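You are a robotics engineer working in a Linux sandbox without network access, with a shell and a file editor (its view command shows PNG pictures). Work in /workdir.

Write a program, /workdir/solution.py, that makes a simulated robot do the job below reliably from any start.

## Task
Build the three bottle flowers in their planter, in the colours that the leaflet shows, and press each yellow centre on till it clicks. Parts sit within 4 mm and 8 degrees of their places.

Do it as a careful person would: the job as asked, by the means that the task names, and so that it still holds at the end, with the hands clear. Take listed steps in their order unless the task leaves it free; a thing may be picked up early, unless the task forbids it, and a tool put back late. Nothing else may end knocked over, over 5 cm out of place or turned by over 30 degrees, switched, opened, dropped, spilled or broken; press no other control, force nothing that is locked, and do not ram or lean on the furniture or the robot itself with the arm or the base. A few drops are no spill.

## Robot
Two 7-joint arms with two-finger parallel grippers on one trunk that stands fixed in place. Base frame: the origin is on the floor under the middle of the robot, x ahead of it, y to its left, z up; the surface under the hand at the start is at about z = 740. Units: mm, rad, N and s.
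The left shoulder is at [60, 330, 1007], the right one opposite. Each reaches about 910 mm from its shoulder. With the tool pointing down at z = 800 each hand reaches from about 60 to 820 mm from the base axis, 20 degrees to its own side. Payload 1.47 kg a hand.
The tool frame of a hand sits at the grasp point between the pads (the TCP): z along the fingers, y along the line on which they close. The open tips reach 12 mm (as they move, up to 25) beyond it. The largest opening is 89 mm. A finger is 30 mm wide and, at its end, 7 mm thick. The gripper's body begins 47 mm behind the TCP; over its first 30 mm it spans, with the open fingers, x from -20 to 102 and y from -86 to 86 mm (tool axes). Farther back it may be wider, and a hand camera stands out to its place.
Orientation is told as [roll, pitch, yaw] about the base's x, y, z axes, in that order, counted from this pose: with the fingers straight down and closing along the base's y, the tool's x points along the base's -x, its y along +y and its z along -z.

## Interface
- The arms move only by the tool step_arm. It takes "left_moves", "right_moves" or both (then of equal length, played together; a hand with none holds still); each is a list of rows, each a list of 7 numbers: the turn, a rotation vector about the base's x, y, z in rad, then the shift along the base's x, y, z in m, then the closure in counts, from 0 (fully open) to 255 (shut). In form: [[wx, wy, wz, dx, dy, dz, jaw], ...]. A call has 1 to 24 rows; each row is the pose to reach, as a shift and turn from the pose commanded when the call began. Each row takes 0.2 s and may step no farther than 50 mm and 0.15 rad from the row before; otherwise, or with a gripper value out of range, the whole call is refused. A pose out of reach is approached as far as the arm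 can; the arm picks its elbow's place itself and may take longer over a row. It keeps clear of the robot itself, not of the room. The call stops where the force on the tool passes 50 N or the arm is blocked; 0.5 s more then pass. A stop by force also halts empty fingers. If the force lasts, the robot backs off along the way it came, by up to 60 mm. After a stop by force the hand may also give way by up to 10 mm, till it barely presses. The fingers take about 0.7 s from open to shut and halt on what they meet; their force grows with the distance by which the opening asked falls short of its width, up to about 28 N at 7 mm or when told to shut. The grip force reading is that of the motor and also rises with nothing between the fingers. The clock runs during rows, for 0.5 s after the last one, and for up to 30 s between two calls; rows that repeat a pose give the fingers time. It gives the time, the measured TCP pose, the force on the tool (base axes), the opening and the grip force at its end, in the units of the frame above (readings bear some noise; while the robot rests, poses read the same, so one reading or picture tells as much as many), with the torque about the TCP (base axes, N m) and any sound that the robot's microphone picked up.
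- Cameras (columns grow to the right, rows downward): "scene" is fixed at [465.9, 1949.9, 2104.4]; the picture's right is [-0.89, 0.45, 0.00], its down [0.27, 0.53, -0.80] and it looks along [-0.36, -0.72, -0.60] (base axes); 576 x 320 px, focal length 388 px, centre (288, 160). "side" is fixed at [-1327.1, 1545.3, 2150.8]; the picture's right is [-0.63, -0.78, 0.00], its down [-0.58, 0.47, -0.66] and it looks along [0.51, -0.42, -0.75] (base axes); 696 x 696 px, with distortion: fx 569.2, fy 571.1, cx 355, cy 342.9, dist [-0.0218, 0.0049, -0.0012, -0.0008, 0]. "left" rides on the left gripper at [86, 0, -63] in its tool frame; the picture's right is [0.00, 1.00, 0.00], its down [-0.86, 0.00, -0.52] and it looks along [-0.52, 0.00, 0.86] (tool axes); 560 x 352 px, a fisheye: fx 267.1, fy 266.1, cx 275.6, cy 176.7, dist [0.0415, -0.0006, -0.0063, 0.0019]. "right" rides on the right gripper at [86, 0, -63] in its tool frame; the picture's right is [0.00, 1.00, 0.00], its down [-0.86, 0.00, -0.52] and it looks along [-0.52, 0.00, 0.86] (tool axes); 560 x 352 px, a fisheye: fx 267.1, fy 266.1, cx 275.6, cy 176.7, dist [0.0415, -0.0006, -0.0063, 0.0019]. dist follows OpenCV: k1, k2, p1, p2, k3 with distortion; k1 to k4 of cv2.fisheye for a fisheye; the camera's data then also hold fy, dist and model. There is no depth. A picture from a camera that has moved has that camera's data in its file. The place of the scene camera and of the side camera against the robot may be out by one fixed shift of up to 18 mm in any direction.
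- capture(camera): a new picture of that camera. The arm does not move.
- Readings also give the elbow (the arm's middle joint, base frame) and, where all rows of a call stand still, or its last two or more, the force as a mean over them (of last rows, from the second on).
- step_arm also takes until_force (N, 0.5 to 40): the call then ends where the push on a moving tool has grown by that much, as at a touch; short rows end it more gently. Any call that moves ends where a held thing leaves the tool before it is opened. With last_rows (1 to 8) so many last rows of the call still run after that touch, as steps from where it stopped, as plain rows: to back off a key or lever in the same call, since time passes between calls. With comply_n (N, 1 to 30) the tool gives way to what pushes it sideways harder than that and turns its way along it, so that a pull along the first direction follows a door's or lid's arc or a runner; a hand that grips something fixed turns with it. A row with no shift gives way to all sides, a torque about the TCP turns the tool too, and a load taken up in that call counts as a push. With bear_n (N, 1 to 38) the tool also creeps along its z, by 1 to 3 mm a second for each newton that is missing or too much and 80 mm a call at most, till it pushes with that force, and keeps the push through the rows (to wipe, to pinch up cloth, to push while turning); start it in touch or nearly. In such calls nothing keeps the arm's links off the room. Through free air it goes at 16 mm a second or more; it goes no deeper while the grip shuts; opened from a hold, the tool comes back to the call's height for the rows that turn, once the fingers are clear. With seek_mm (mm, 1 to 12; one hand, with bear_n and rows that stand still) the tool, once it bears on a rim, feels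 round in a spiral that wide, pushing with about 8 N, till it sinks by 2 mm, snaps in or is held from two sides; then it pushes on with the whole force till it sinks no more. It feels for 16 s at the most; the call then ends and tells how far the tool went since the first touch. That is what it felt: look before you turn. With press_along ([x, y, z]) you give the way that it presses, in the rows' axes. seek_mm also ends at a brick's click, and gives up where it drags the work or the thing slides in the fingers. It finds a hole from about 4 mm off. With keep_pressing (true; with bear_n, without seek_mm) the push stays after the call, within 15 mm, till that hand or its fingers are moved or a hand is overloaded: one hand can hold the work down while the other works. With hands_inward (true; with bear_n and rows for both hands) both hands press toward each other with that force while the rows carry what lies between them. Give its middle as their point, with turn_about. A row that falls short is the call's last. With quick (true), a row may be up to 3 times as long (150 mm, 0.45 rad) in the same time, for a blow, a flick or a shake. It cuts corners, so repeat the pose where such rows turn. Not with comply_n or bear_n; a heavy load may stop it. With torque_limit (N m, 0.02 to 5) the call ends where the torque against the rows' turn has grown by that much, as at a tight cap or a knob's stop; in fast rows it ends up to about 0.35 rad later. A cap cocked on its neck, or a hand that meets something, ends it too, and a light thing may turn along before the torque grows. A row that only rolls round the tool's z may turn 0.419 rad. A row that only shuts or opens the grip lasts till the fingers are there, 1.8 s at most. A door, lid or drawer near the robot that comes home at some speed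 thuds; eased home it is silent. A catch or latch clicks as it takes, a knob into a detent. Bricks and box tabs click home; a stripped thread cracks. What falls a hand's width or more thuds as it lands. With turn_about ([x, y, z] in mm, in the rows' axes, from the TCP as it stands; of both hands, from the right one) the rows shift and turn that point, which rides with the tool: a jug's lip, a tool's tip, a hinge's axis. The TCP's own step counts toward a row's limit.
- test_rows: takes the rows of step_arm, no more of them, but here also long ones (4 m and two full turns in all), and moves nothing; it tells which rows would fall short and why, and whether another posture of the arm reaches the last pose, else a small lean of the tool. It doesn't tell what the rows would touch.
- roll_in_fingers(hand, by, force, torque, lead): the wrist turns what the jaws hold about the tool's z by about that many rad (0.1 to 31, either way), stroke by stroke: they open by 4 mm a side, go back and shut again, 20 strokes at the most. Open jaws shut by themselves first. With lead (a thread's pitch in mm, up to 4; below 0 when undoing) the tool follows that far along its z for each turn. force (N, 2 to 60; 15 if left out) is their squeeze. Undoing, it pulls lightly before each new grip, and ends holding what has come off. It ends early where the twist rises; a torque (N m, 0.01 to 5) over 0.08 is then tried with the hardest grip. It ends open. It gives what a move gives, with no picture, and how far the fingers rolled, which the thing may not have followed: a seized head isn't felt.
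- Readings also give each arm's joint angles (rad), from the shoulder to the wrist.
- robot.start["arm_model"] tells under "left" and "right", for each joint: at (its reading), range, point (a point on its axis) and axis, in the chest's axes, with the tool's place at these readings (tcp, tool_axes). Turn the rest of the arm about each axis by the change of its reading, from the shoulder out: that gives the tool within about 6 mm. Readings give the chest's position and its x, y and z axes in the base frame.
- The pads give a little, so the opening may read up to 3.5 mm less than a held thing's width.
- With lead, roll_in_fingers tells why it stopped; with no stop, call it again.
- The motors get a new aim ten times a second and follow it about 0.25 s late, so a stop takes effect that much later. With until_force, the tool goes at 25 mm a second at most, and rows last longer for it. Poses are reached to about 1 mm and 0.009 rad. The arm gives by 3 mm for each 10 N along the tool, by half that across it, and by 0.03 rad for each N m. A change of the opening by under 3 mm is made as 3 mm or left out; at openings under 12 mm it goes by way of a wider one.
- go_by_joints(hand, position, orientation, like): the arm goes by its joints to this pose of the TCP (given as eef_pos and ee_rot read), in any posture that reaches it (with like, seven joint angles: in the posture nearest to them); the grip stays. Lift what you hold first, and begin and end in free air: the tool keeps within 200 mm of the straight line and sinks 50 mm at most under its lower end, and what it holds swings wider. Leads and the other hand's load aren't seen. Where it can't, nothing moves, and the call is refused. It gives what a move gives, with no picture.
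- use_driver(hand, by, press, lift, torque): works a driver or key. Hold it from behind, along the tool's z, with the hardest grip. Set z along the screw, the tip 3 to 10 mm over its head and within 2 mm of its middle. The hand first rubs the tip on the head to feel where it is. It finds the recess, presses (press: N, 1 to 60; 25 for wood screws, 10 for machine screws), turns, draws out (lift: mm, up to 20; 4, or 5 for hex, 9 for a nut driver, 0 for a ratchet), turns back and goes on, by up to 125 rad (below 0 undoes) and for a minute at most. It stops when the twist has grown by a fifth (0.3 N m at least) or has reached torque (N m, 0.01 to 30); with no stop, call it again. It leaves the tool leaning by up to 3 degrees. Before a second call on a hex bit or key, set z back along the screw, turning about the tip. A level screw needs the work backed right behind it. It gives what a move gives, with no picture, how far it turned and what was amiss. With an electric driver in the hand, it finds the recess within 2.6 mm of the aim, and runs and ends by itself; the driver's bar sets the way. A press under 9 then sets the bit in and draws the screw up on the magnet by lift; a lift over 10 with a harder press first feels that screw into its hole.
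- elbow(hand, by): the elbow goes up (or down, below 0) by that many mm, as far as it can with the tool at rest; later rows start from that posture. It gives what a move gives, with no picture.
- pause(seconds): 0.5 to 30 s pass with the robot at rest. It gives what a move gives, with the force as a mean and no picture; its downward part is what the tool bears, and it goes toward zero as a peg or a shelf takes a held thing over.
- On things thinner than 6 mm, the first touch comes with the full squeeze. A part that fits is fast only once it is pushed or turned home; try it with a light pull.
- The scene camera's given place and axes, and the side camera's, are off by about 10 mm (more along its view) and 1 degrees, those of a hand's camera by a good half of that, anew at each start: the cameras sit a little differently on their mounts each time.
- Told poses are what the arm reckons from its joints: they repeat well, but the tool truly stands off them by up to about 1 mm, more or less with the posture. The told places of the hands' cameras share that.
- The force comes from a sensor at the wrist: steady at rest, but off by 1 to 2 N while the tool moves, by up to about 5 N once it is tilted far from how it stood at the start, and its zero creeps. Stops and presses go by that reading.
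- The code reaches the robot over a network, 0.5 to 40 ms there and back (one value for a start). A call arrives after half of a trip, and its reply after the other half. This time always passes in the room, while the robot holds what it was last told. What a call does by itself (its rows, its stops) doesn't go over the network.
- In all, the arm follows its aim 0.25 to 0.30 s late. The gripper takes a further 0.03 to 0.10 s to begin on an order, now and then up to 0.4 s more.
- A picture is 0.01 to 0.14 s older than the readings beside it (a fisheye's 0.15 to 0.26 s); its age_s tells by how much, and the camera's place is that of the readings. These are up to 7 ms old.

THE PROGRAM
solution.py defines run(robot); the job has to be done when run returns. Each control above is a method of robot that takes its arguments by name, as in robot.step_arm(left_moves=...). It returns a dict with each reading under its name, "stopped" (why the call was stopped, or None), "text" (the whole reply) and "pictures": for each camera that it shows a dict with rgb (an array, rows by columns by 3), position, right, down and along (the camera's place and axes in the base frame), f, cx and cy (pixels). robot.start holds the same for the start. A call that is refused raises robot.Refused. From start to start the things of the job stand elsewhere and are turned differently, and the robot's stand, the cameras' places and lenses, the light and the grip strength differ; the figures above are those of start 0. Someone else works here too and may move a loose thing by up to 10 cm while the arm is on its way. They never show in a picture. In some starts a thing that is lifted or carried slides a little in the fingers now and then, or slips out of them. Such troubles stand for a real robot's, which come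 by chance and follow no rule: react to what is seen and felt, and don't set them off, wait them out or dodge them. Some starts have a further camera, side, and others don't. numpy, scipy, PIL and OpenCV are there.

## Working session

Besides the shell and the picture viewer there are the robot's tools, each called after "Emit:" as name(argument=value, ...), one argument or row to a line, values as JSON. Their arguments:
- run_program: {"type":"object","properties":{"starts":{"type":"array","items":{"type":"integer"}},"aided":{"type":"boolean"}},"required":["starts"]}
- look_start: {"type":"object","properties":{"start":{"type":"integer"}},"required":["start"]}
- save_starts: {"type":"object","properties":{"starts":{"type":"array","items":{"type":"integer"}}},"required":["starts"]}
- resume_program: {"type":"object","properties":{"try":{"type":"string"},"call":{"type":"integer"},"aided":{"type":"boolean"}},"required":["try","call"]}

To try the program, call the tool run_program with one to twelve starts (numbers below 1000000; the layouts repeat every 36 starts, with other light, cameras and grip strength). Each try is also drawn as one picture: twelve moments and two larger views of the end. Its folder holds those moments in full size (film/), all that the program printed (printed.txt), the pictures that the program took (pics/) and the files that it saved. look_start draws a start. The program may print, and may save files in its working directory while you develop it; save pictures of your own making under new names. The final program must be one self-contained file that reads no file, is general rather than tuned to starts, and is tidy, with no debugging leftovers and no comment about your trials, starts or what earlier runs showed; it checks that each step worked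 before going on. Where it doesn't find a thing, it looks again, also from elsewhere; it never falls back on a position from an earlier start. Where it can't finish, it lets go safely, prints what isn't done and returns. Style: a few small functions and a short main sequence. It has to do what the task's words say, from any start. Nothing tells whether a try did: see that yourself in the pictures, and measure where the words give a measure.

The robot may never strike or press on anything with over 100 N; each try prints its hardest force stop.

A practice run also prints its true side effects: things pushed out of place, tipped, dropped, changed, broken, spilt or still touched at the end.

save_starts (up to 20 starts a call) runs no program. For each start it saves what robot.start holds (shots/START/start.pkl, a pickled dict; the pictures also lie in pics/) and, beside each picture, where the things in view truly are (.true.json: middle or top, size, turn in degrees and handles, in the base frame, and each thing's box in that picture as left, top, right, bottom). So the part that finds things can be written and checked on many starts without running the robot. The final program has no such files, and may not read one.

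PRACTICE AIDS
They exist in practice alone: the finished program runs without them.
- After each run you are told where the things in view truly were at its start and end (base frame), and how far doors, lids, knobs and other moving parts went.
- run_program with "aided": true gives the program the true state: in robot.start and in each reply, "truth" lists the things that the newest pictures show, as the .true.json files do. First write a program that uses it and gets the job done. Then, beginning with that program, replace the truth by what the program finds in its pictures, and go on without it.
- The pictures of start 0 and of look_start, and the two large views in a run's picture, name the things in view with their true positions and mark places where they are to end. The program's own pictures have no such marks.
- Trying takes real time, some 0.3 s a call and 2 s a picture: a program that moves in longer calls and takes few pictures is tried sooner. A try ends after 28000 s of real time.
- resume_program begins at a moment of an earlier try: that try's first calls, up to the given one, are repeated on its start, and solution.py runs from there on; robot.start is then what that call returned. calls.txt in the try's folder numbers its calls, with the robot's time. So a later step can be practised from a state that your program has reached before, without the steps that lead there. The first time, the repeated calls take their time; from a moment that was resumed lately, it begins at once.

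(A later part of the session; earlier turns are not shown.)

Emit:
run_program(
  starts=[111,112,113,114,115,116,117,118],
)

```text
start 111: the program ran to its end; ended at 1882 s after 1004 calls; force stops 0; side effects: none; picture: runs/022_start111/film.png
truly, at the start (base frame, mm): plaster planter middle [600.0, 4.0, 780.0], turned -85.0 degrees; flower stem middle [469.0, -413.0, 826.0], turned -94.0 degrees; leaf sleeve middle [468.0, -330.0, 787.0], turned -94.0 degrees; large petal ring middle [763.0, 468.0, 749.0], turned 7.0 degrees; small petal ring middle [481.0, 177.0, 758.0], turned 95.0 degrees; flower stem middle [554.0, -419.0, 826.0], turned -94.0 degrees; leaf sleeve middle [560.0, -337.0, 787.0], turned -94.0 degrees; large petal ring middle [610.0, 528.0, 749.0], turned -67.0 degrees; small petal ring middle [724.0, -96.0, 749.0], turned -111.0 degrees; flower stem middle [639.0, -425.0, 826.0], turned -94.0 degrees; leaf sleeve middle [652.0, -343.0, 787.0], turned -94.0 degrees; large petal ring middle [626.0, 360.0, 759.0], turned -111.0 degrees; small petal ring middle [488.0, 324.0, 758.0], turned 100.0 degrees; flower centre middle [472.0, 58.0, 747.0], turned -129.0 degrees; flower centre middle [443.0, -58.0, 747.0], turned -178.0 degrees; flower centre middle [700.0, -213.0, 756.0], turned 106.0 degrees
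truly, at the end (base frame, mm): plaster planter middle [600.0, 4.0, 780.0], turned -85.0 degrees; flower stem middle [608.0, -90.0, 833.0], turned -71.0 degrees; leaf sleeve middle [608.0, -90.0, 824.0], turned -60.0 degrees; large petal ring middle [592.0, 97.0, 885.0], turned -26.0 degrees; small petal ring middle [592.0, 99.0, 904.0], turned 87.0 degrees; flower stem middle [600.0, 5.0, 867.0], turned -70.0 degrees; leaf sleeve middle [600.0, 4.0, 858.0], turned -59.0 degrees; large petal ring middle [600.0, 5.0, 905.0], turned -85.0 degrees; small petal ring middle [599.0, 4.0, 924.0], turned -127.0 degrees; flower stem middle [592.0, 97.0, 847.0], turned -50.0 degrees; leaf sleeve middle [592.0, 97.0, 838.0], turned -60.0 degrees; large petal ring middle [607.0, -90.0, 871.0], turned 155.0 degrees; small petal ring middle [608.0, -91.0, 890.0], turned -55.0 degrees; flower centre middle [608.0, -89.0, 907.0], turned -23.0 degrees; flower centre middle [600.0, 5.0, 941.0], turned -172.0 degrees; flower centre middle [592.0, 97.0, 921.0], turned 103.0 degrees
DROP 316 green sleeve [ 559. -318.  974.]
heard 317 thud
Going on after a setback: the green sleeve has slipped out of the fingers
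Going on after a setback: the green sleeve had to be set right first
DROP 655 purple large ring [701. 346. 953.]
heard 656 thud
Going on after a setback: the purple large ring has slipped out of the fingers
DROP 936 yellow centre [543.  68. 954.]
heard 938 thud
Going on after a setback: the yellow centre has slipped out of the fingers
Going on after a setback: the yellow centre had to be set right first
Going on after a setback: the yellow centre had to be set right first
Going on after a setback: the yellow centre had to be set right first
Going on after a setback: the yellow centre had to be set right first
Going on after a setback: the yellow centre had to be set right first
Going on after a setback: the yellow centre had to be set right first
Going on after a setback: the yellow centre had to be set right first
Going on after a setback: the yellow centre had to be set right first
All three flowers are built.
real 2796 cpu 375 pics 230

start 112: the program ran to its end; ended at 1275 s after 727 calls; force stops 0; side effects: none; picture: runs/022_start112/film.png
truly, at the start (base frame, mm): plaster planter middle [669.0, -24.0, 780.0], turned -82.0 degrees; flower stem middle [528.0, -411.0, 826.0], turned -93.0 degrees; leaf sleeve middle [525.0, -329.0, 787.0], turned -93.0 degrees; large petal ring middle [843.0, 294.0, 749.0], turned -29.0 degrees; small petal ring middle [690.0, 234.0, 758.0], turned -66.0 degrees; flower stem middle [613.0, -415.0, 826.0], turned -93.0 degrees; leaf sleeve middle [617.0, -333.0, 787.0], turned -93.0 degrees; large petal ring middle [482.0, 349.0, 751.0], turned -39.0 degrees; small petal ring middle [676.0, 472.0, 749.0], turned 162.0 degrees; flower stem middle [698.0, -419.0, 826.0], turned -93.0 degrees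; leaf sleeve middle [709.0, -337.0, 787.0], turned -93.0 degrees; large petal ring middle [587.0, 234.0, 759.0], turned -10.0 degrees; small petal ring middle [534.0, 73.0, 749.0], turned 125.0 degrees; flower centre middle [680.0, -493.0, 747.0], turned 57.0 degrees; flower centre middle [657.0, -336.0, 756.0], turned -62.0 degrees; flower centre middle [570.0, -551.0, 747.0], turned 11.0 degrees
truly, at the end (base frame, mm): plaster planter middle [669.0, -24.0, 780.0], turned -82.0 degrees; flower stem middle [682.0, -117.0, 833.0], turned -89.0 degrees; leaf sleeve middle [683.0, -118.0, 824.0], turned -56.0 degrees; large petal ring middle [656.0, 69.0, 885.0], turned -21.0 degrees; small petal ring middle [656.0, 68.0, 904.0], turned -124.0 degrees; flower stem middle [669.0, -24.0, 867.0], turned 111.0 degrees; leaf sleeve middle [669.0, -25.0, 858.0], turned -57.0 degrees; large petal ring middle [669.0, -24.0, 905.0], turned 158.0 degrees; small petal ring middle [669.0, -22.0, 924.0], turned 92.0 degrees; flower stem middle [656.0, 69.0, 847.0], turned -43.0 degrees; leaf sleeve middle [657.0, 68.0, 838.0], turned -56.0 degrees; large petal ring middle [682.0, -117.0, 871.0], turned 38.0 degrees; small petal ring middle [682.0, -115.0, 890.0], turned 91.0 degrees; flower centre middle [656.0, 69.0, 921.0], turned 60.0 degrees; flower centre middle [682.0, -117.0, 907.0], turned -54.0 degrees; flower centre middle [669.0, -24.0, 941.0], turned 5.0 degrees
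DROP 223 green stem [640. -59. 834.]
Going on after a setback: the green stem has slipped out of the fingers
DROP 556 green sleeve [ 618. -332.  973.]
heard 557 thud
Going on after a setback: the green sleeve has slipped out of the fingers
DROP 761 red large ring [ 632. -145.  939.]
heard 762 thud
Going on after a setback: the red large ring has slipped out of the fingers
Going on after a setback: the fingers missed the yellow centre
All three flowers are built.
real 2030 cpu 171 pics 158

start 113: the program ran to its end; ended at 1297 s after 716 calls; force stops 0; side effects: none; picture: runs/022_start113/film.png
truly, at the start (base frame, mm): plaster planter middle [549.0, -74.0, 780.0], turned -90.0 degrees; flower stem middle [442.0, -458.0, 826.0], turned -96.0 degrees; leaf sleeve middle [443.0, -375.0, 787.0], turned -96.0 degrees; large petal ring middle [674.0, 329.0, 758.0], turned 101.0 degrees; small petal ring middle [395.0, -86.0, 749.0], turned 30.0 degrees; flower stem middle [526.0, -466.0, 826.0], turned -96.0 degrees; leaf sleeve middle [534.0, -384.0, 787.0], turned -96.0 degrees; large petal ring middle [504.0, 376.0, 752.0], turned -36.0 degrees; small petal ring middle [718.0, 212.0, 750.0], turned 0.0 degrees; flower stem middle [611.0, -474.0, 826.0], turned -96.0 degrees; leaf sleeve middle [626.0, -393.0, 787.0], turned -96.0 degrees; large petal ring middle [404.0, 94.0, 751.0], turned 179.0 degrees; small petal ring middle [642.0, 88.0, 758.0], turned -6.0 degrees; flower centre middle [680.0, -152.0, 747.0], turned -6.0 degrees; flower centre middle [437.0, 3.0, 747.0], turned -141.0 degrees; flower centre middle [559.0, -302.0, 756.0], turned 82.0 degrees
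truly, at the end (base frame, mm): plaster planter middle [549.0, -74.0, 780.0], turned -90.0 degrees; flower stem middle [549.0, -74.0, 867.0], turned -152.0 degrees; leaf sleeve middle [550.0, -170.0, 824.0], turned -65.0 degrees; large petal ring middle [551.0, 19.0, 885.0], turned 90.0 degrees; small petal ring middle [551.0, 21.0, 904.0], turned 83.0 degrees; flower stem middle [549.0, -168.0, 833.0], turned -78.0 degrees; leaf sleeve middle [550.0, 19.0, 838.0], turned -65.0 degrees; large petal ring middle [549.0, -73.0, 905.0], turned -27.0 degrees; small petal ring middle [550.0, -75.0, 924.0], turned -61.0 degrees; flower stem middle [550.0, 20.0, 847.0], turned -56.0 degrees; leaf sleeve middle [549.0, -75.0, 858.0], turned -71.0 degrees; large petal ring middle [549.0, -169.0, 871.0], turned 86.0 degrees; small petal ring middle [550.0, -170.0, 890.0], turned -60.0 degrees; flower centre middle [550.0, -169.0, 907.0], turned -25.0 degrees; flower centre middle [551.0, 20.0, 921.0], turned -142.0 degrees; flower centre middle [549.0, -74.0, 941.0], turned 93.0 degrees
DROP 119 green stem [ 461. -329.  849.]
heard 120 thud
Going on after a setback: the green stem has slipped out of the fingers
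DROP 474 green sleeve [ 623. -372.  973.]
heard 475 thud
Going on after a setback: the green sleeve has slipped out of the fingers
Going on after a setback: the green sleeve had to be set right first
Going on after a setback: the green sleeve had to be set right first
DROP 973 blue small ring [ 572. -115.  952.]
heard 974 thud
Going on after a setback: the blue small ring has slipped out of the fingers
All three flowers are built.
real 2096 cpu 239 pics 163

start 114: the program ran to its end; ended at 1211 s after 671 calls; force stops 0; side effects: none; picture: runs/022_start114/film.png
truly, at the start (base frame, mm): plaster planter middle [616.0, -4.0, 780.0], turned -80.0 degrees; flower stem middle [534.0, -400.0, 826.0], turned -92.0 degrees; leaf sleeve middle [529.0, -318.0, 787.0], turned -92.0 degrees; large petal ring middle [813.0, 372.0, 749.0], turned -174.0 degrees; small petal ring middle [557.0, 352.0, 758.0], turned 12.0 degrees; flower stem middle [619.0, -403.0, 826.0], turned -92.0 degrees; leaf sleeve middle [621.0, -321.0, 787.0], turned -92.0 degrees; large petal ring middle [481.0, 530.0, 749.0], turned -94.0 degrees; small petal ring middle [559.0, 256.0, 758.0], turned -28.0 degrees; flower stem middle [704.0, -405.0, 826.0], turned -92.0 degrees; leaf sleeve middle [713.0, -323.0, 787.0], turned -92.0 degrees; large petal ring middle [476.0, 103.0, 749.0], turned 66.0 degrees; small petal ring middle [729.0, 130.0, 749.0], turned -165.0 degrees; flower centre middle [637.0, -185.0, 756.0], turned 144.0 degrees; flower centre middle [747.0, -64.0, 747.0], turned -80.0 degrees; flower centre middle [683.0, -235.0, 756.0], turned -114.0 degrees
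truly, at the end (base frame, mm): plaster planter middle [616.0, -4.0, 780.0], turned -80.0 degrees; flower stem middle [600.0, 88.0, 847.0], turned -35.0 degrees; leaf sleeve middle [634.0, -98.0, 824.0], turned -55.0 degrees; large petal ring middle [600.0, 87.0, 885.0], turned 101.0 degrees; small petal ring middle [601.0, 86.0, 904.0], turned -51.0 degrees; flower stem middle [616.0, -4.0, 867.0], turned -66.0 degrees; leaf sleeve middle [616.0, -5.0, 858.0], turned -56.0 degrees; large petal ring middle [616.0, -5.0, 905.0], turned -80.0 degrees; small petal ring middle [617.0, -6.0, 924.0], turned -50.0 degrees; leaf sleeve middle [600.0, 87.0, 838.0], turned -54.0 degrees; large petal ring middle [634.0, -98.0, 871.0], turned 160.0 degrees; small petal ring middle [632.0, -98.0, 890.0], turned 166.0 degrees; flower centre middle [616.0, -5.0, 941.0], turned 137.0 degrees; flower centre middle [600.0, 88.0, 921.0], turned -86.0 degrees; flower centre middle [634.0, -98.0, 907.0], turned -122.0 degrees; flower first parts board middle [586.0, 307.0, 750.0], turned -89.0 degrees
DROP 154 green stem [585. -87. 800.]
Going on after a setback: the green stem has slipped out of the fingers
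DROP 794 blue small ring [730. 131. 989.]
heard 796 thud
Going on after a setback: the blue small ring has slipped out of the fingers
DROP 1022 yellow centre [590. -78. 925.]
heard 1024 thud
Going on after a setback: the yellow centre has slipped out of the fingers
All three flowers are built.
real 1920 cpu 168 pics 155

start 115: the program ran to its end; ended at 1374 s after 776 calls; force stops 0; side effects: none; picture: runs/022_start115/film.png
truly, at the start (base frame, mm): plaster planter middle [651.0, 40.0, 780.0], turned -102.0 degrees; flower stem middle [583.0, -355.0, 826.0], turned -84.0 degrees; leaf sleeve middle [567.0, -274.0, 787.0], turned -84.0 degrees; large petal ring middle [669.0, 391.0, 758.0], turned -88.0 degrees; small petal ring middle [616.0, 230.0, 758.0], turned 113.0 degrees; flower stem middle [667.0, -346.0, 826.0], turned -84.0 degrees; leaf sleeve middle [659.0, -265.0, 787.0], turned -84.0 degrees; large petal ring middle [489.0, 425.0, 755.0], turned 123.0 degrees; small petal ring middle [770.0, 302.0, 758.0], turned -105.0 degrees; flower stem middle [752.0, -337.0, 826.0], turned -84.0 degrees; leaf sleeve middle [750.0, -255.0, 787.0], turned -84.0 degrees; large petal ring middle [740.0, 580.0, 749.0], turned 157.0 degrees; small petal ring middle [480.0, 129.0, 749.0], turned -169.0 degrees; flower centre middle [490.0, -22.0, 747.0], turned 114.0 degrees; flower centre middle [540.0, 24.0, 747.0], turned -95.0 degrees; flower centre middle [488.0, -246.0, 747.0], turned 48.0 degrees
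truly, at the end (base frame, mm): plaster planter middle [651.0, 40.0, 780.0], turned -102.0 degrees; flower stem middle [631.0, -52.0, 833.0], turned -88.0 degrees; leaf sleeve middle [671.0, 131.0, 838.0], turned -77.0 degrees; large petal ring middle [672.0, 131.0, 885.0], turned -101.0 degrees; small petal ring middle [670.0, 132.0, 904.0], turned 145.0 degrees; leaf sleeve middle [631.0, -53.0, 824.0], turned -76.0 degrees; large petal ring middle [650.0, 41.0, 905.0], turned 138.0 degrees; small petal ring middle [649.0, 40.0, 924.0], turned -144.0 degrees; flower stem middle [671.0, 132.0, 847.0], turned 53.0 degrees; leaf sleeve middle [651.0, 39.0, 858.0], turned -77.0 degrees; large petal ring middle [631.0, -52.0, 871.0], turned -162.0 degrees; small petal ring middle [630.0, -51.0, 890.0], turned 144.0 degrees; flower centre middle [672.0, 132.0, 921.0], turned 144.0 degrees; flower centre middle [650.0, 41.0, 941.0], turned -59.0 degrees; flower centre middle [631.0, -52.0, 907.0], turned 92.0 degrees
DROP 116 green stem [ 715. -210.  854.]
heard 118 thud
Going on after a setback: the green stem has slipped out of the fingers
DROP 533 green sleeve [632. -98. 925.]
heard 534 thud
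Going on after a setback: the green sleeve has slipped out of the fingers
Going on after a setback: the green sleeve had to be set right first
Going on after a setback: the fingers missed the blue small ring
Going on after a setback: the fingers missed the yellow centre
DROP 1274 yellow centre [651. 174. 940.]
heard 1275 thud
Going on after a setback: the yellow centre has slipped out of the fingers
All three flowers are built.
real 2134 cpu 213 pics 171

start 116: the program ran to its end; ended at 1185 s after 667 calls; force stops 0; side effects: none; picture: runs/022_start116/film.png
truly, at the start (base frame, mm): plaster planter middle [489.0, -102.0, 780.0], turned -85.0 degrees; flower stem middle [405.0, -495.0, 826.0], turned -90.0 degrees; leaf sleeve middle [398.0, -413.0, 787.0], turned -90.0 degrees; large petal ring middle [691.0, 221.0, 749.0], turned -43.0 degrees; small petal ring middle [508.0, 347.0, 749.0], turned 24.0 degrees; flower stem middle [490.0, -495.0, 826.0], turned -90.0 degrees; leaf sleeve middle [490.0, -413.0, 787.0], turned -90.0 degrees; large petal ring middle [313.0, 256.0, 750.0], turned 31.0 degrees; small petal ring middle [597.0, -87.0, 749.0], turned -2.0 degrees; flower stem middle [575.0, -495.0, 826.0], turned -90.0 degrees; leaf sleeve middle [582.0, -413.0, 787.0], turned -90.0 degrees; large petal ring middle [483.0, 256.0, 758.0], turned -92.0 degrees; small petal ring middle [478.0, 126.0, 758.0], turned -92.0 degrees; flower centre middle [346.0, -110.0, 747.0], turned -48.0 degrees; flower centre middle [398.0, -604.0, 747.0], turned -88.0 degrees; flower centre middle [784.0, -401.0, 747.0], turned 110.0 degrees
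truly, at the end (base frame, mm): plaster planter middle [489.0, -102.0, 780.0], turned -85.0 degrees; flower stem middle [482.0, -8.0, 847.0], turned 35.0 degrees; leaf sleeve middle [496.0, -197.0, 824.0], turned -60.0 degrees; large petal ring middle [482.0, -8.0, 885.0], turned -26.0 degrees; small petal ring middle [484.0, -8.0, 904.0], turned 16.0 degrees; flower stem middle [488.0, -102.0, 867.0], turned -94.0 degrees; leaf sleeve middle [482.0, -9.0, 838.0], turned -60.0 degrees; large petal ring middle [488.0, -102.0, 905.0], turned -145.0 degrees; small petal ring middle [490.0, -102.0, 924.0], turned 17.0 degrees; flower stem middle [496.0, -196.0, 833.0], turned -127.0 degrees; leaf sleeve middle [488.0, -103.0, 858.0], turned -113.0 degrees; large petal ring middle [496.0, -195.0, 871.0], turned -86.0 degrees; small petal ring middle [494.0, -196.0, 890.0], turned -127.0 degrees; flower centre middle [496.0, -195.0, 907.0], turned 144.0 degrees; flower centre middle [482.0, -8.0, 921.0], turned -88.0 degrees; flower centre middle [488.0, -102.0, 941.0], turned 138.0 degrees
DROP 163 green stem [440. -89. 849.]
heard 164 thud
Going on after a setback: the green stem has slipped out of the fingers
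DROP 589 pink large ring [435. -79. 974.]
heard 590 thud
Going on after a setback: the pink large ring has slipped out of the fingers
DROP 1001 yellow centre [529.  22. 954.]
heard 1002 thud
Going on after a setback: the yellow centre has slipped out of the fingers
All three flowers are built.
real 1828 cpu 173 pics 149

start 117: the program ran to its end; ended at 1204 s after 668 calls; force stops 0; side effects: none; picture: runs/022_start117/film.png
truly, at the start (base frame, mm): plaster planter middle [535.0, -3.0, 780.0], turned -83.0 degrees; flower stem middle [427.0, -423.0, 826.0], turned -88.0 degrees; leaf sleeve middle [417.0, -341.0, 787.0], turned -88.0 degrees; large petal ring middle [847.0, 285.0, 749.0], turned -20.0 degrees; small petal ring middle [411.0, 232.0, 758.0], turned -23.0 degrees; flower stem middle [512.0, -420.0, 826.0], turned -88.0 degrees; leaf sleeve middle [509.0, -338.0, 787.0], turned -88.0 degrees; large petal ring middle [414.0, 439.0, 758.0], turned 34.0 degrees; small petal ring middle [545.0, 195.0, 758.0], turned -58.0 degrees; flower stem middle [597.0, -416.0, 826.0], turned -88.0 degrees; leaf sleeve middle [600.0, -334.0, 787.0], turned -88.0 degrees; large petal ring middle [529.0, 385.0, 758.0], turned -91.0 degrees; small petal ring middle [431.0, 119.0, 749.0], turned -101.0 degrees; flower centre middle [717.0, -146.0, 747.0], turned -176.0 degrees; flower centre middle [642.0, -19.0, 747.0], turned 96.0 degrees; flower centre middle [775.0, -318.0, 747.0], turned -29.0 degrees
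truly, at the end (base frame, mm): plaster planter middle [535.0, -3.0, 780.0], turned -83.0 degrees; flower stem middle [547.0, -97.0, 833.0], turned 20.0 degrees; leaf sleeve middle [525.0, 90.0, 838.0], turned -59.0 degrees; large petal ring middle [524.0, 90.0, 885.0], turned 36.0 degrees; small petal ring middle [523.0, 91.0, 904.0], turned 162.0 degrees; flower stem middle [536.0, -3.0, 867.0], turned -60.0 degrees; leaf sleeve middle [547.0, -98.0, 824.0], turned -58.0 degrees; large petal ring middle [537.0, -3.0, 905.0], turned -23.0 degrees; small petal ring middle [538.0, -4.0, 924.0], turned -53.0 degrees; flower stem middle [524.0, 90.0, 847.0], turned -65.0 degrees; leaf sleeve middle [536.0, -4.0, 858.0], turned -59.0 degrees; large petal ring middle [547.0, -96.0, 871.0], turned -142.0 degrees; small petal ring middle [548.0, -98.0, 890.0], turned -53.0 degrees; flower centre middle [547.0, -97.0, 907.0], turned -175.0 degrees; flower centre middle [537.0, -3.0, 941.0], turned 97.0 degrees; flower centre middle [524.0, 90.0, 921.0], turned 1.0 degrees
DROP 164 green stem [ 502. -133.  816.]
Going on after a setback: the green stem has slipped out of the fingers
DROP 356 green sleeve [ 436. -291.  940.]
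heard 357 thud
Going on after a setback: the green sleeve has slipped out of the fingers
Going on after a setback: the green sleeve had to be set right first
Going on after a setback: the fingers missed the blue small ring
DROP 951 orange small ring [492.  58. 939.]
heard 952 thud
Going on after a setback: the orange small ring has slipped out of the fingers
All three flowers are built.
real 1912 cpu 207 pics 161

start 118: the program ran to its end; ended at 1547 s after 715 calls; force stops 0; side effects: none; picture: runs/022_start118/film.png
truly, at the start (base frame, mm): plaster planter middle [626.0, -66.0, 780.0], turned -76.0 degrees; flower stem middle [577.0, -472.0, 826.0], turned -88.0 degrees; leaf sleeve middle [567.0, -390.0, 787.0], turned -88.0 degrees; large petal ring middle [847.0, 239.0, 749.0], turned 92.0 degrees; small petal ring middle [534.0, 428.0, 749.0], turned 119.0 degrees; flower stem middle [662.0, -468.0, 826.0], turned -88.0 degrees; leaf sleeve middle [659.0, -386.0, 787.0], turned -88.0 degrees; large petal ring middle [503.0, 311.0, 758.0], turned 76.0 degrees; small petal ring middle [442.0, 221.0, 749.0], turned 71.0 degrees; flower stem middle [747.0, -465.0, 826.0], turned -88.0 degrees; leaf sleeve middle [750.0, -382.0, 787.0], turned -88.0 degrees; large petal ring middle [726.0, 464.0, 749.0], turned 103.0 degrees; small petal ring middle [761.0, 40.0, 749.0], turned 113.0 degrees; flower centre middle [484.0, 11.0, 747.0], turned -135.0 degrees; flower centre middle [741.0, -179.0, 747.0], turned -144.0 degrees; flower centre middle [461.0, -291.0, 747.0], turned -32.0 degrees
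truly, at the end (base frame, mm): plaster planter middle [626.0, -66.0, 780.0], turned -76.0 degrees; flower stem middle [602.0, 25.0, 847.0], turned -63.0 degrees; leaf sleeve middle [627.0, -66.0, 858.0], turned -51.0 degrees; large petal ring middle [847.0, 239.0, 749.0], turned 92.0 degrees; small petal ring middle [534.0, 428.0, 749.0], turned 119.0 degrees; flower stem middle [626.0, -66.0, 867.0], turned -85.0 degrees; leaf sleeve middle [651.0, -158.0, 824.0], turned -50.0 degrees; large petal ring middle [503.0, 311.0, 758.0], turned 76.0 degrees; small petal ring middle [442.0, 221.0, 749.0], turned 71.0 degrees; flower stem middle [650.0, -157.0, 833.0], turned -80.0 degrees; leaf sleeve middle [700.0, -310.0, 758.0], turned -20.0 degrees; large petal ring middle [726.0, 464.0, 749.0], turned 103.0 degrees; small petal ring middle [761.0, 40.0, 749.0], turned 113.0 degrees; flower centre middle [484.0, 11.0, 747.0], turned -135.0 degrees; flower centre middle [549.0, -185.0, 747.0], turned -145.0 degrees; flower centre middle [461.0, -291.0, 747.0], turned -32.0 degrees
DROP 404 green sleeve [ 743. -364.  977.]
heard 405 thud
Going on after a setback: the green sleeve has slipped out of the fingers
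Going on after a setback: the green sleeve had to be set right first
Going on after a setback: the green sleeve had to be set right first
Going on after a setback: the green sleeve had to be set right first
Going on after a setback: the green sleeve had to be set right first
Going on after a setback: the green sleeve had to be set right first
Going on after a setback: the green sleeve had to be set right first
Going on after a setback: the green sleeve had to be set right first
Going on after a setback: the green sleeve had to be set right first
Going on after a setback: the green sleeve had to be set right first
Going on after a setback: the green sleeve had to be set right first
Going on after a setback: the green sleeve had to be set right first
Stopped: too many setbacks
Not in place: green sleeve, red large ring, pink large ring, purple large ring, blue small ring, white small ring, orange small ring, yellow centre, yellow centre, yellow centre
real 2278 cpu 543 pics 165
```

```bash
cd /workdir; f() { awk -v a=$2 -v b=$3 '$1>=a && $1<=b' runs/022_start$1/log.txt | grep -E "settle|drag|put_aside|SETBACK| grip |search" | sed 's/\. //g; s/ d \[.*share/ s/' | awk '!/settle/ || $NF>0.4' | cut -c1-95; }; f 118 400 900 | head -60; echo; f 111 930 1500 | head -50
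```

```text
  402 settle ['green'] [-26.3  -0.2  83.1] ax[ 0.3  0 -1] yaw 120 s 0.70
  408 SETBACK the green sleeve has slipped out of the fingers
  408 SETBACK the green sleeve has slipped out of the fingers
  408 SETBACK the green sleeve has slipped out of the fingers
  408 search green sleeve
  422 settle ['green'] [ 747.9 -298.9  758.7] ax[-1 -0.2 -0.1] yaw -78 s 0.66
  451 settle ['green'] [ 747.8 -299.1  758.7] ax[-1 -0.2 -0] yaw -77 s 0.62
  482 settle ['green'] [ 748.1 -299.3  757.7] ax[-1 -0.2 -0] yaw -77 s 0.56
  482 grip green sleeve
  504 settle ['green'] [58.5  0.1 37.1] ax[-1  0 -0.2] yaw 92 s 0.44
  504 put_aside
  516 SETBACK the green sleeve had to be set right first
  516 search green sleeve
  530 settle ['green'] [ 712 -274.2  759.1] ax[-0.3 -0.9 -0.1] yaw -17 s 0.67
  554 settle ['green'] [ 712.2 -274  758.4] ax[-0.3 -0.9 -0] yaw -18 s 0.63
  580 settle ['green'] [ 712.2 -274  758.1] ax[-0.3 -0.9 -0] yaw -18 s 0.63
  580 grip green sleeve
  602 settle ['green'] [50.9  0 54.8] ax[-0.9  0 -0.5] yaw 112 s 0.51
  602 put_aside
  613 SETBACK the green sleeve had to be set right first
  613 search green sleeve
  628 settle ['green'] [ 712.3 -273.5  759] ax[-0.3 -0.9 -0.1] yaw -18 s 0.67
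  657 settle ['green'] [ 712.1 -272.9  757.8] ax[-0.3 -0.9 -0] yaw -18 s 0.62
  684 settle ['green'] [ 712.1 -273.3  758.4] ax[-0.3 -0.9 -0] yaw -18 s 0.64
  684 grip green sleeve
  708 settle ['green'] [51.3 -0.4 55.3] ax[-0.9  0 -0.5] yaw 111 s 0.52
  708 put_aside
  718 SETBACK the green sleeve had to be set right first
  718 search green sleeve
  732 settle ['green'] [ 712.7 -274.6  759.1] ax[-0.3 -0.9 -0.1] yaw -19 s 0.64
  759 settle ['green'] [ 712.8 -274.4  758.3] ax[-0.3 -0.9 -0] yaw -18 s 0.63
  789 settle ['green'] [ 712.6 -274.3  759] ax[-0.3 -0.9 -0] yaw -19 s 0.64
  789 grip green sleeve
  813 settle ['green'] [51  0.4 54.8] ax[-0.9 -0 -0.5] yaw 111 s 0.52
  813 put_aside
  823 SETBACK the green sleeve had to be set right first
  823 search green sleeve
  837 settle ['green'] [ 712.7 -273.9  759.3] ax[-0.3 -0.9 -0.1] yaw -19 s 0.66
  864 settle ['green'] [ 712.7 -273.8  758.3] ax[-0.3 -0.9 -0] yaw -19 s 0.65
  894 settle ['green'] [ 712.8 -273.9  758.5] ax[-0.3 -0.9 -0] yaw -19 s 0.65
  894 grip green sleeve

  932 settle ['yellow'] [-10.6  -0.2  29.1] ax[ 0.4  0 -0.9] yaw -125 s 0.85
  940 SETBACK the yellow centre has slipped out of the fingers
  940 SETBACK the yellow centre has slipped out of the fingers
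  940 SETBACK the yellow centre has slipped out of the fingers
  940 search yellow centre
  952 settle ['yellow'] [500.7  61.1 743] ax[1.2 0.5] yaw 3 s 0.90
  969 settle ['yellow'] [501  61.3 742.4] ax[ 0.7 -0.3] yaw 1 s 0.75
  988 settle ['yellow'] [442 -58.1 741.4] ax[1.3 1.9] yaw 4 s 0.89
  988 grip yellow centre
  996 settle ['yellow'] [-9.8  0 30.1] ax[ 0.3 -0 -1] yaw -152 s 0.93
 1000 settle ['yellow'] [-9.5 -0 29.6] ax[ 0.3 -0 -1] yaw -152 s 0.86
 1002 settle ['yellow'] [-9.9  0.1 30] ax[ 0.3 -0 -1] yaw -152 s 0.78
 1004 settle ['yellow'] [-9.4 -0 29.7] ax[ 0.3 -0 -1] yaw -151 s 0.76
 1022 settle ['yellow'] [599.5   5.1 936] ax[0 0.1] yaw 5 s 0.91
 1034 settle ['yellow'] [ 698.6 -212.6  749.4] ax[-0.7 -0.2] yaw -3 s 0.90
 1034 grip yellow centre
 1043 settle ['yellow'] [-9.1 -0 27.9] ax[ 0.3  0 -0.9] yaw 115 s 0.88
 1049 settle ['yellow'] [-9.3 -0.1 28] ax[ 0.3  0 -0.9] yaw 115 s 0.97
 1051 settle ['yellow'] [-9 -0.2 27.8] ax[ 0.3  0 -0.9] yaw 115 s 0.77
 1053 settle ['yellow'] [-9.2 -0.2 28] ax[ 0.3  0 -0.9] yaw 115 s 0.86
 1072 settle ['yellow'] [590.7  97.8 916] ax[-0-0.] yaw -1 s 0.95
 1092 settle ['yellow'] [500.4  61.2 743] ax[1.4 0.2] yaw -5 s 0.85
 1092 grip yellow centre
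 1105 settle ['yellow'] [-0.9 -0.2 15.8] ax[-0.8  0.1  0.6] yaw -33 s 0.85
 1105 put_aside
 1125 SETBACK the yellow centre had to be set right first
 1125 search yellow centre
 1140 settle ['yellow'] [495.2 -27 753.9] ax[ 0.9 -0.5  0] yaw 62 s 0.85
 1161 settle ['yellow'] [495.6 -26.4 753.4] ax[ 0.9 -0.5  0.1] yaw 62 s 0.84
 1186 settle ['yellow'] [495.4 -26.3 753.2] ax[ 0.9 -0.5  0.1] yaw 59 s 0.81
 1186 grip yellow centre
 1201 settle ['yellow'] [-8.6  0.1 10.4] ax[36.5 -0.1] yaw -94 s 0.73
 1201 put_aside
 1212 SETBACK the yellow centre had to be set right first
 1212 search yellow centre
 1235 settle ['yellow'] [ 500.7 -107.1  752.9] ax[ 0.5 -0.9  0] yaw 29 s 0.87
 1258 settle ['yellow'] [ 500.5 -107.2  754.4] ax[ 0.5 -0.8  0] yaw 29 s 0.84
 1280 settle ['yellow'] [ 500.6 -106.9  754.2] ax[ 0.5 -0.9 -0] yaw 27 s 0.86
 1280 grip yellow centre
 1296 settle ['yellow'] [-8.3  0.7 12.9] ax[ 0.7 -0  0.7] yaw -94 s 0.85
 1296 put_aside
 1307 SETBACK the yellow centre had to be set right first
 1307 search yellow centre
 1330 settle ['yellow'] [ 496.4 -106.3  752.5] ax[ 0.5 -0.9  0] yaw 30 s 0.85
 1352 settle ['yellow'] [ 496.1 -106.5  754.5] ax[ 0.5 -0.8  0] yaw 30 s 0.85
 1373 settle ['yellow'] [ 496.4 -106.4  753.8] ax[ 0.5 -0.8  0.1] yaw 28 s 0.89
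 1373 grip yellow centre
 1388 settle ['yellow'] [-10.2   0.1  14.3] ax[ 0.8 -0  0.6] yaw -95 s 0.91
 1388 put_aside
 1401 SETBACK the yellow centre had to be set right first
```

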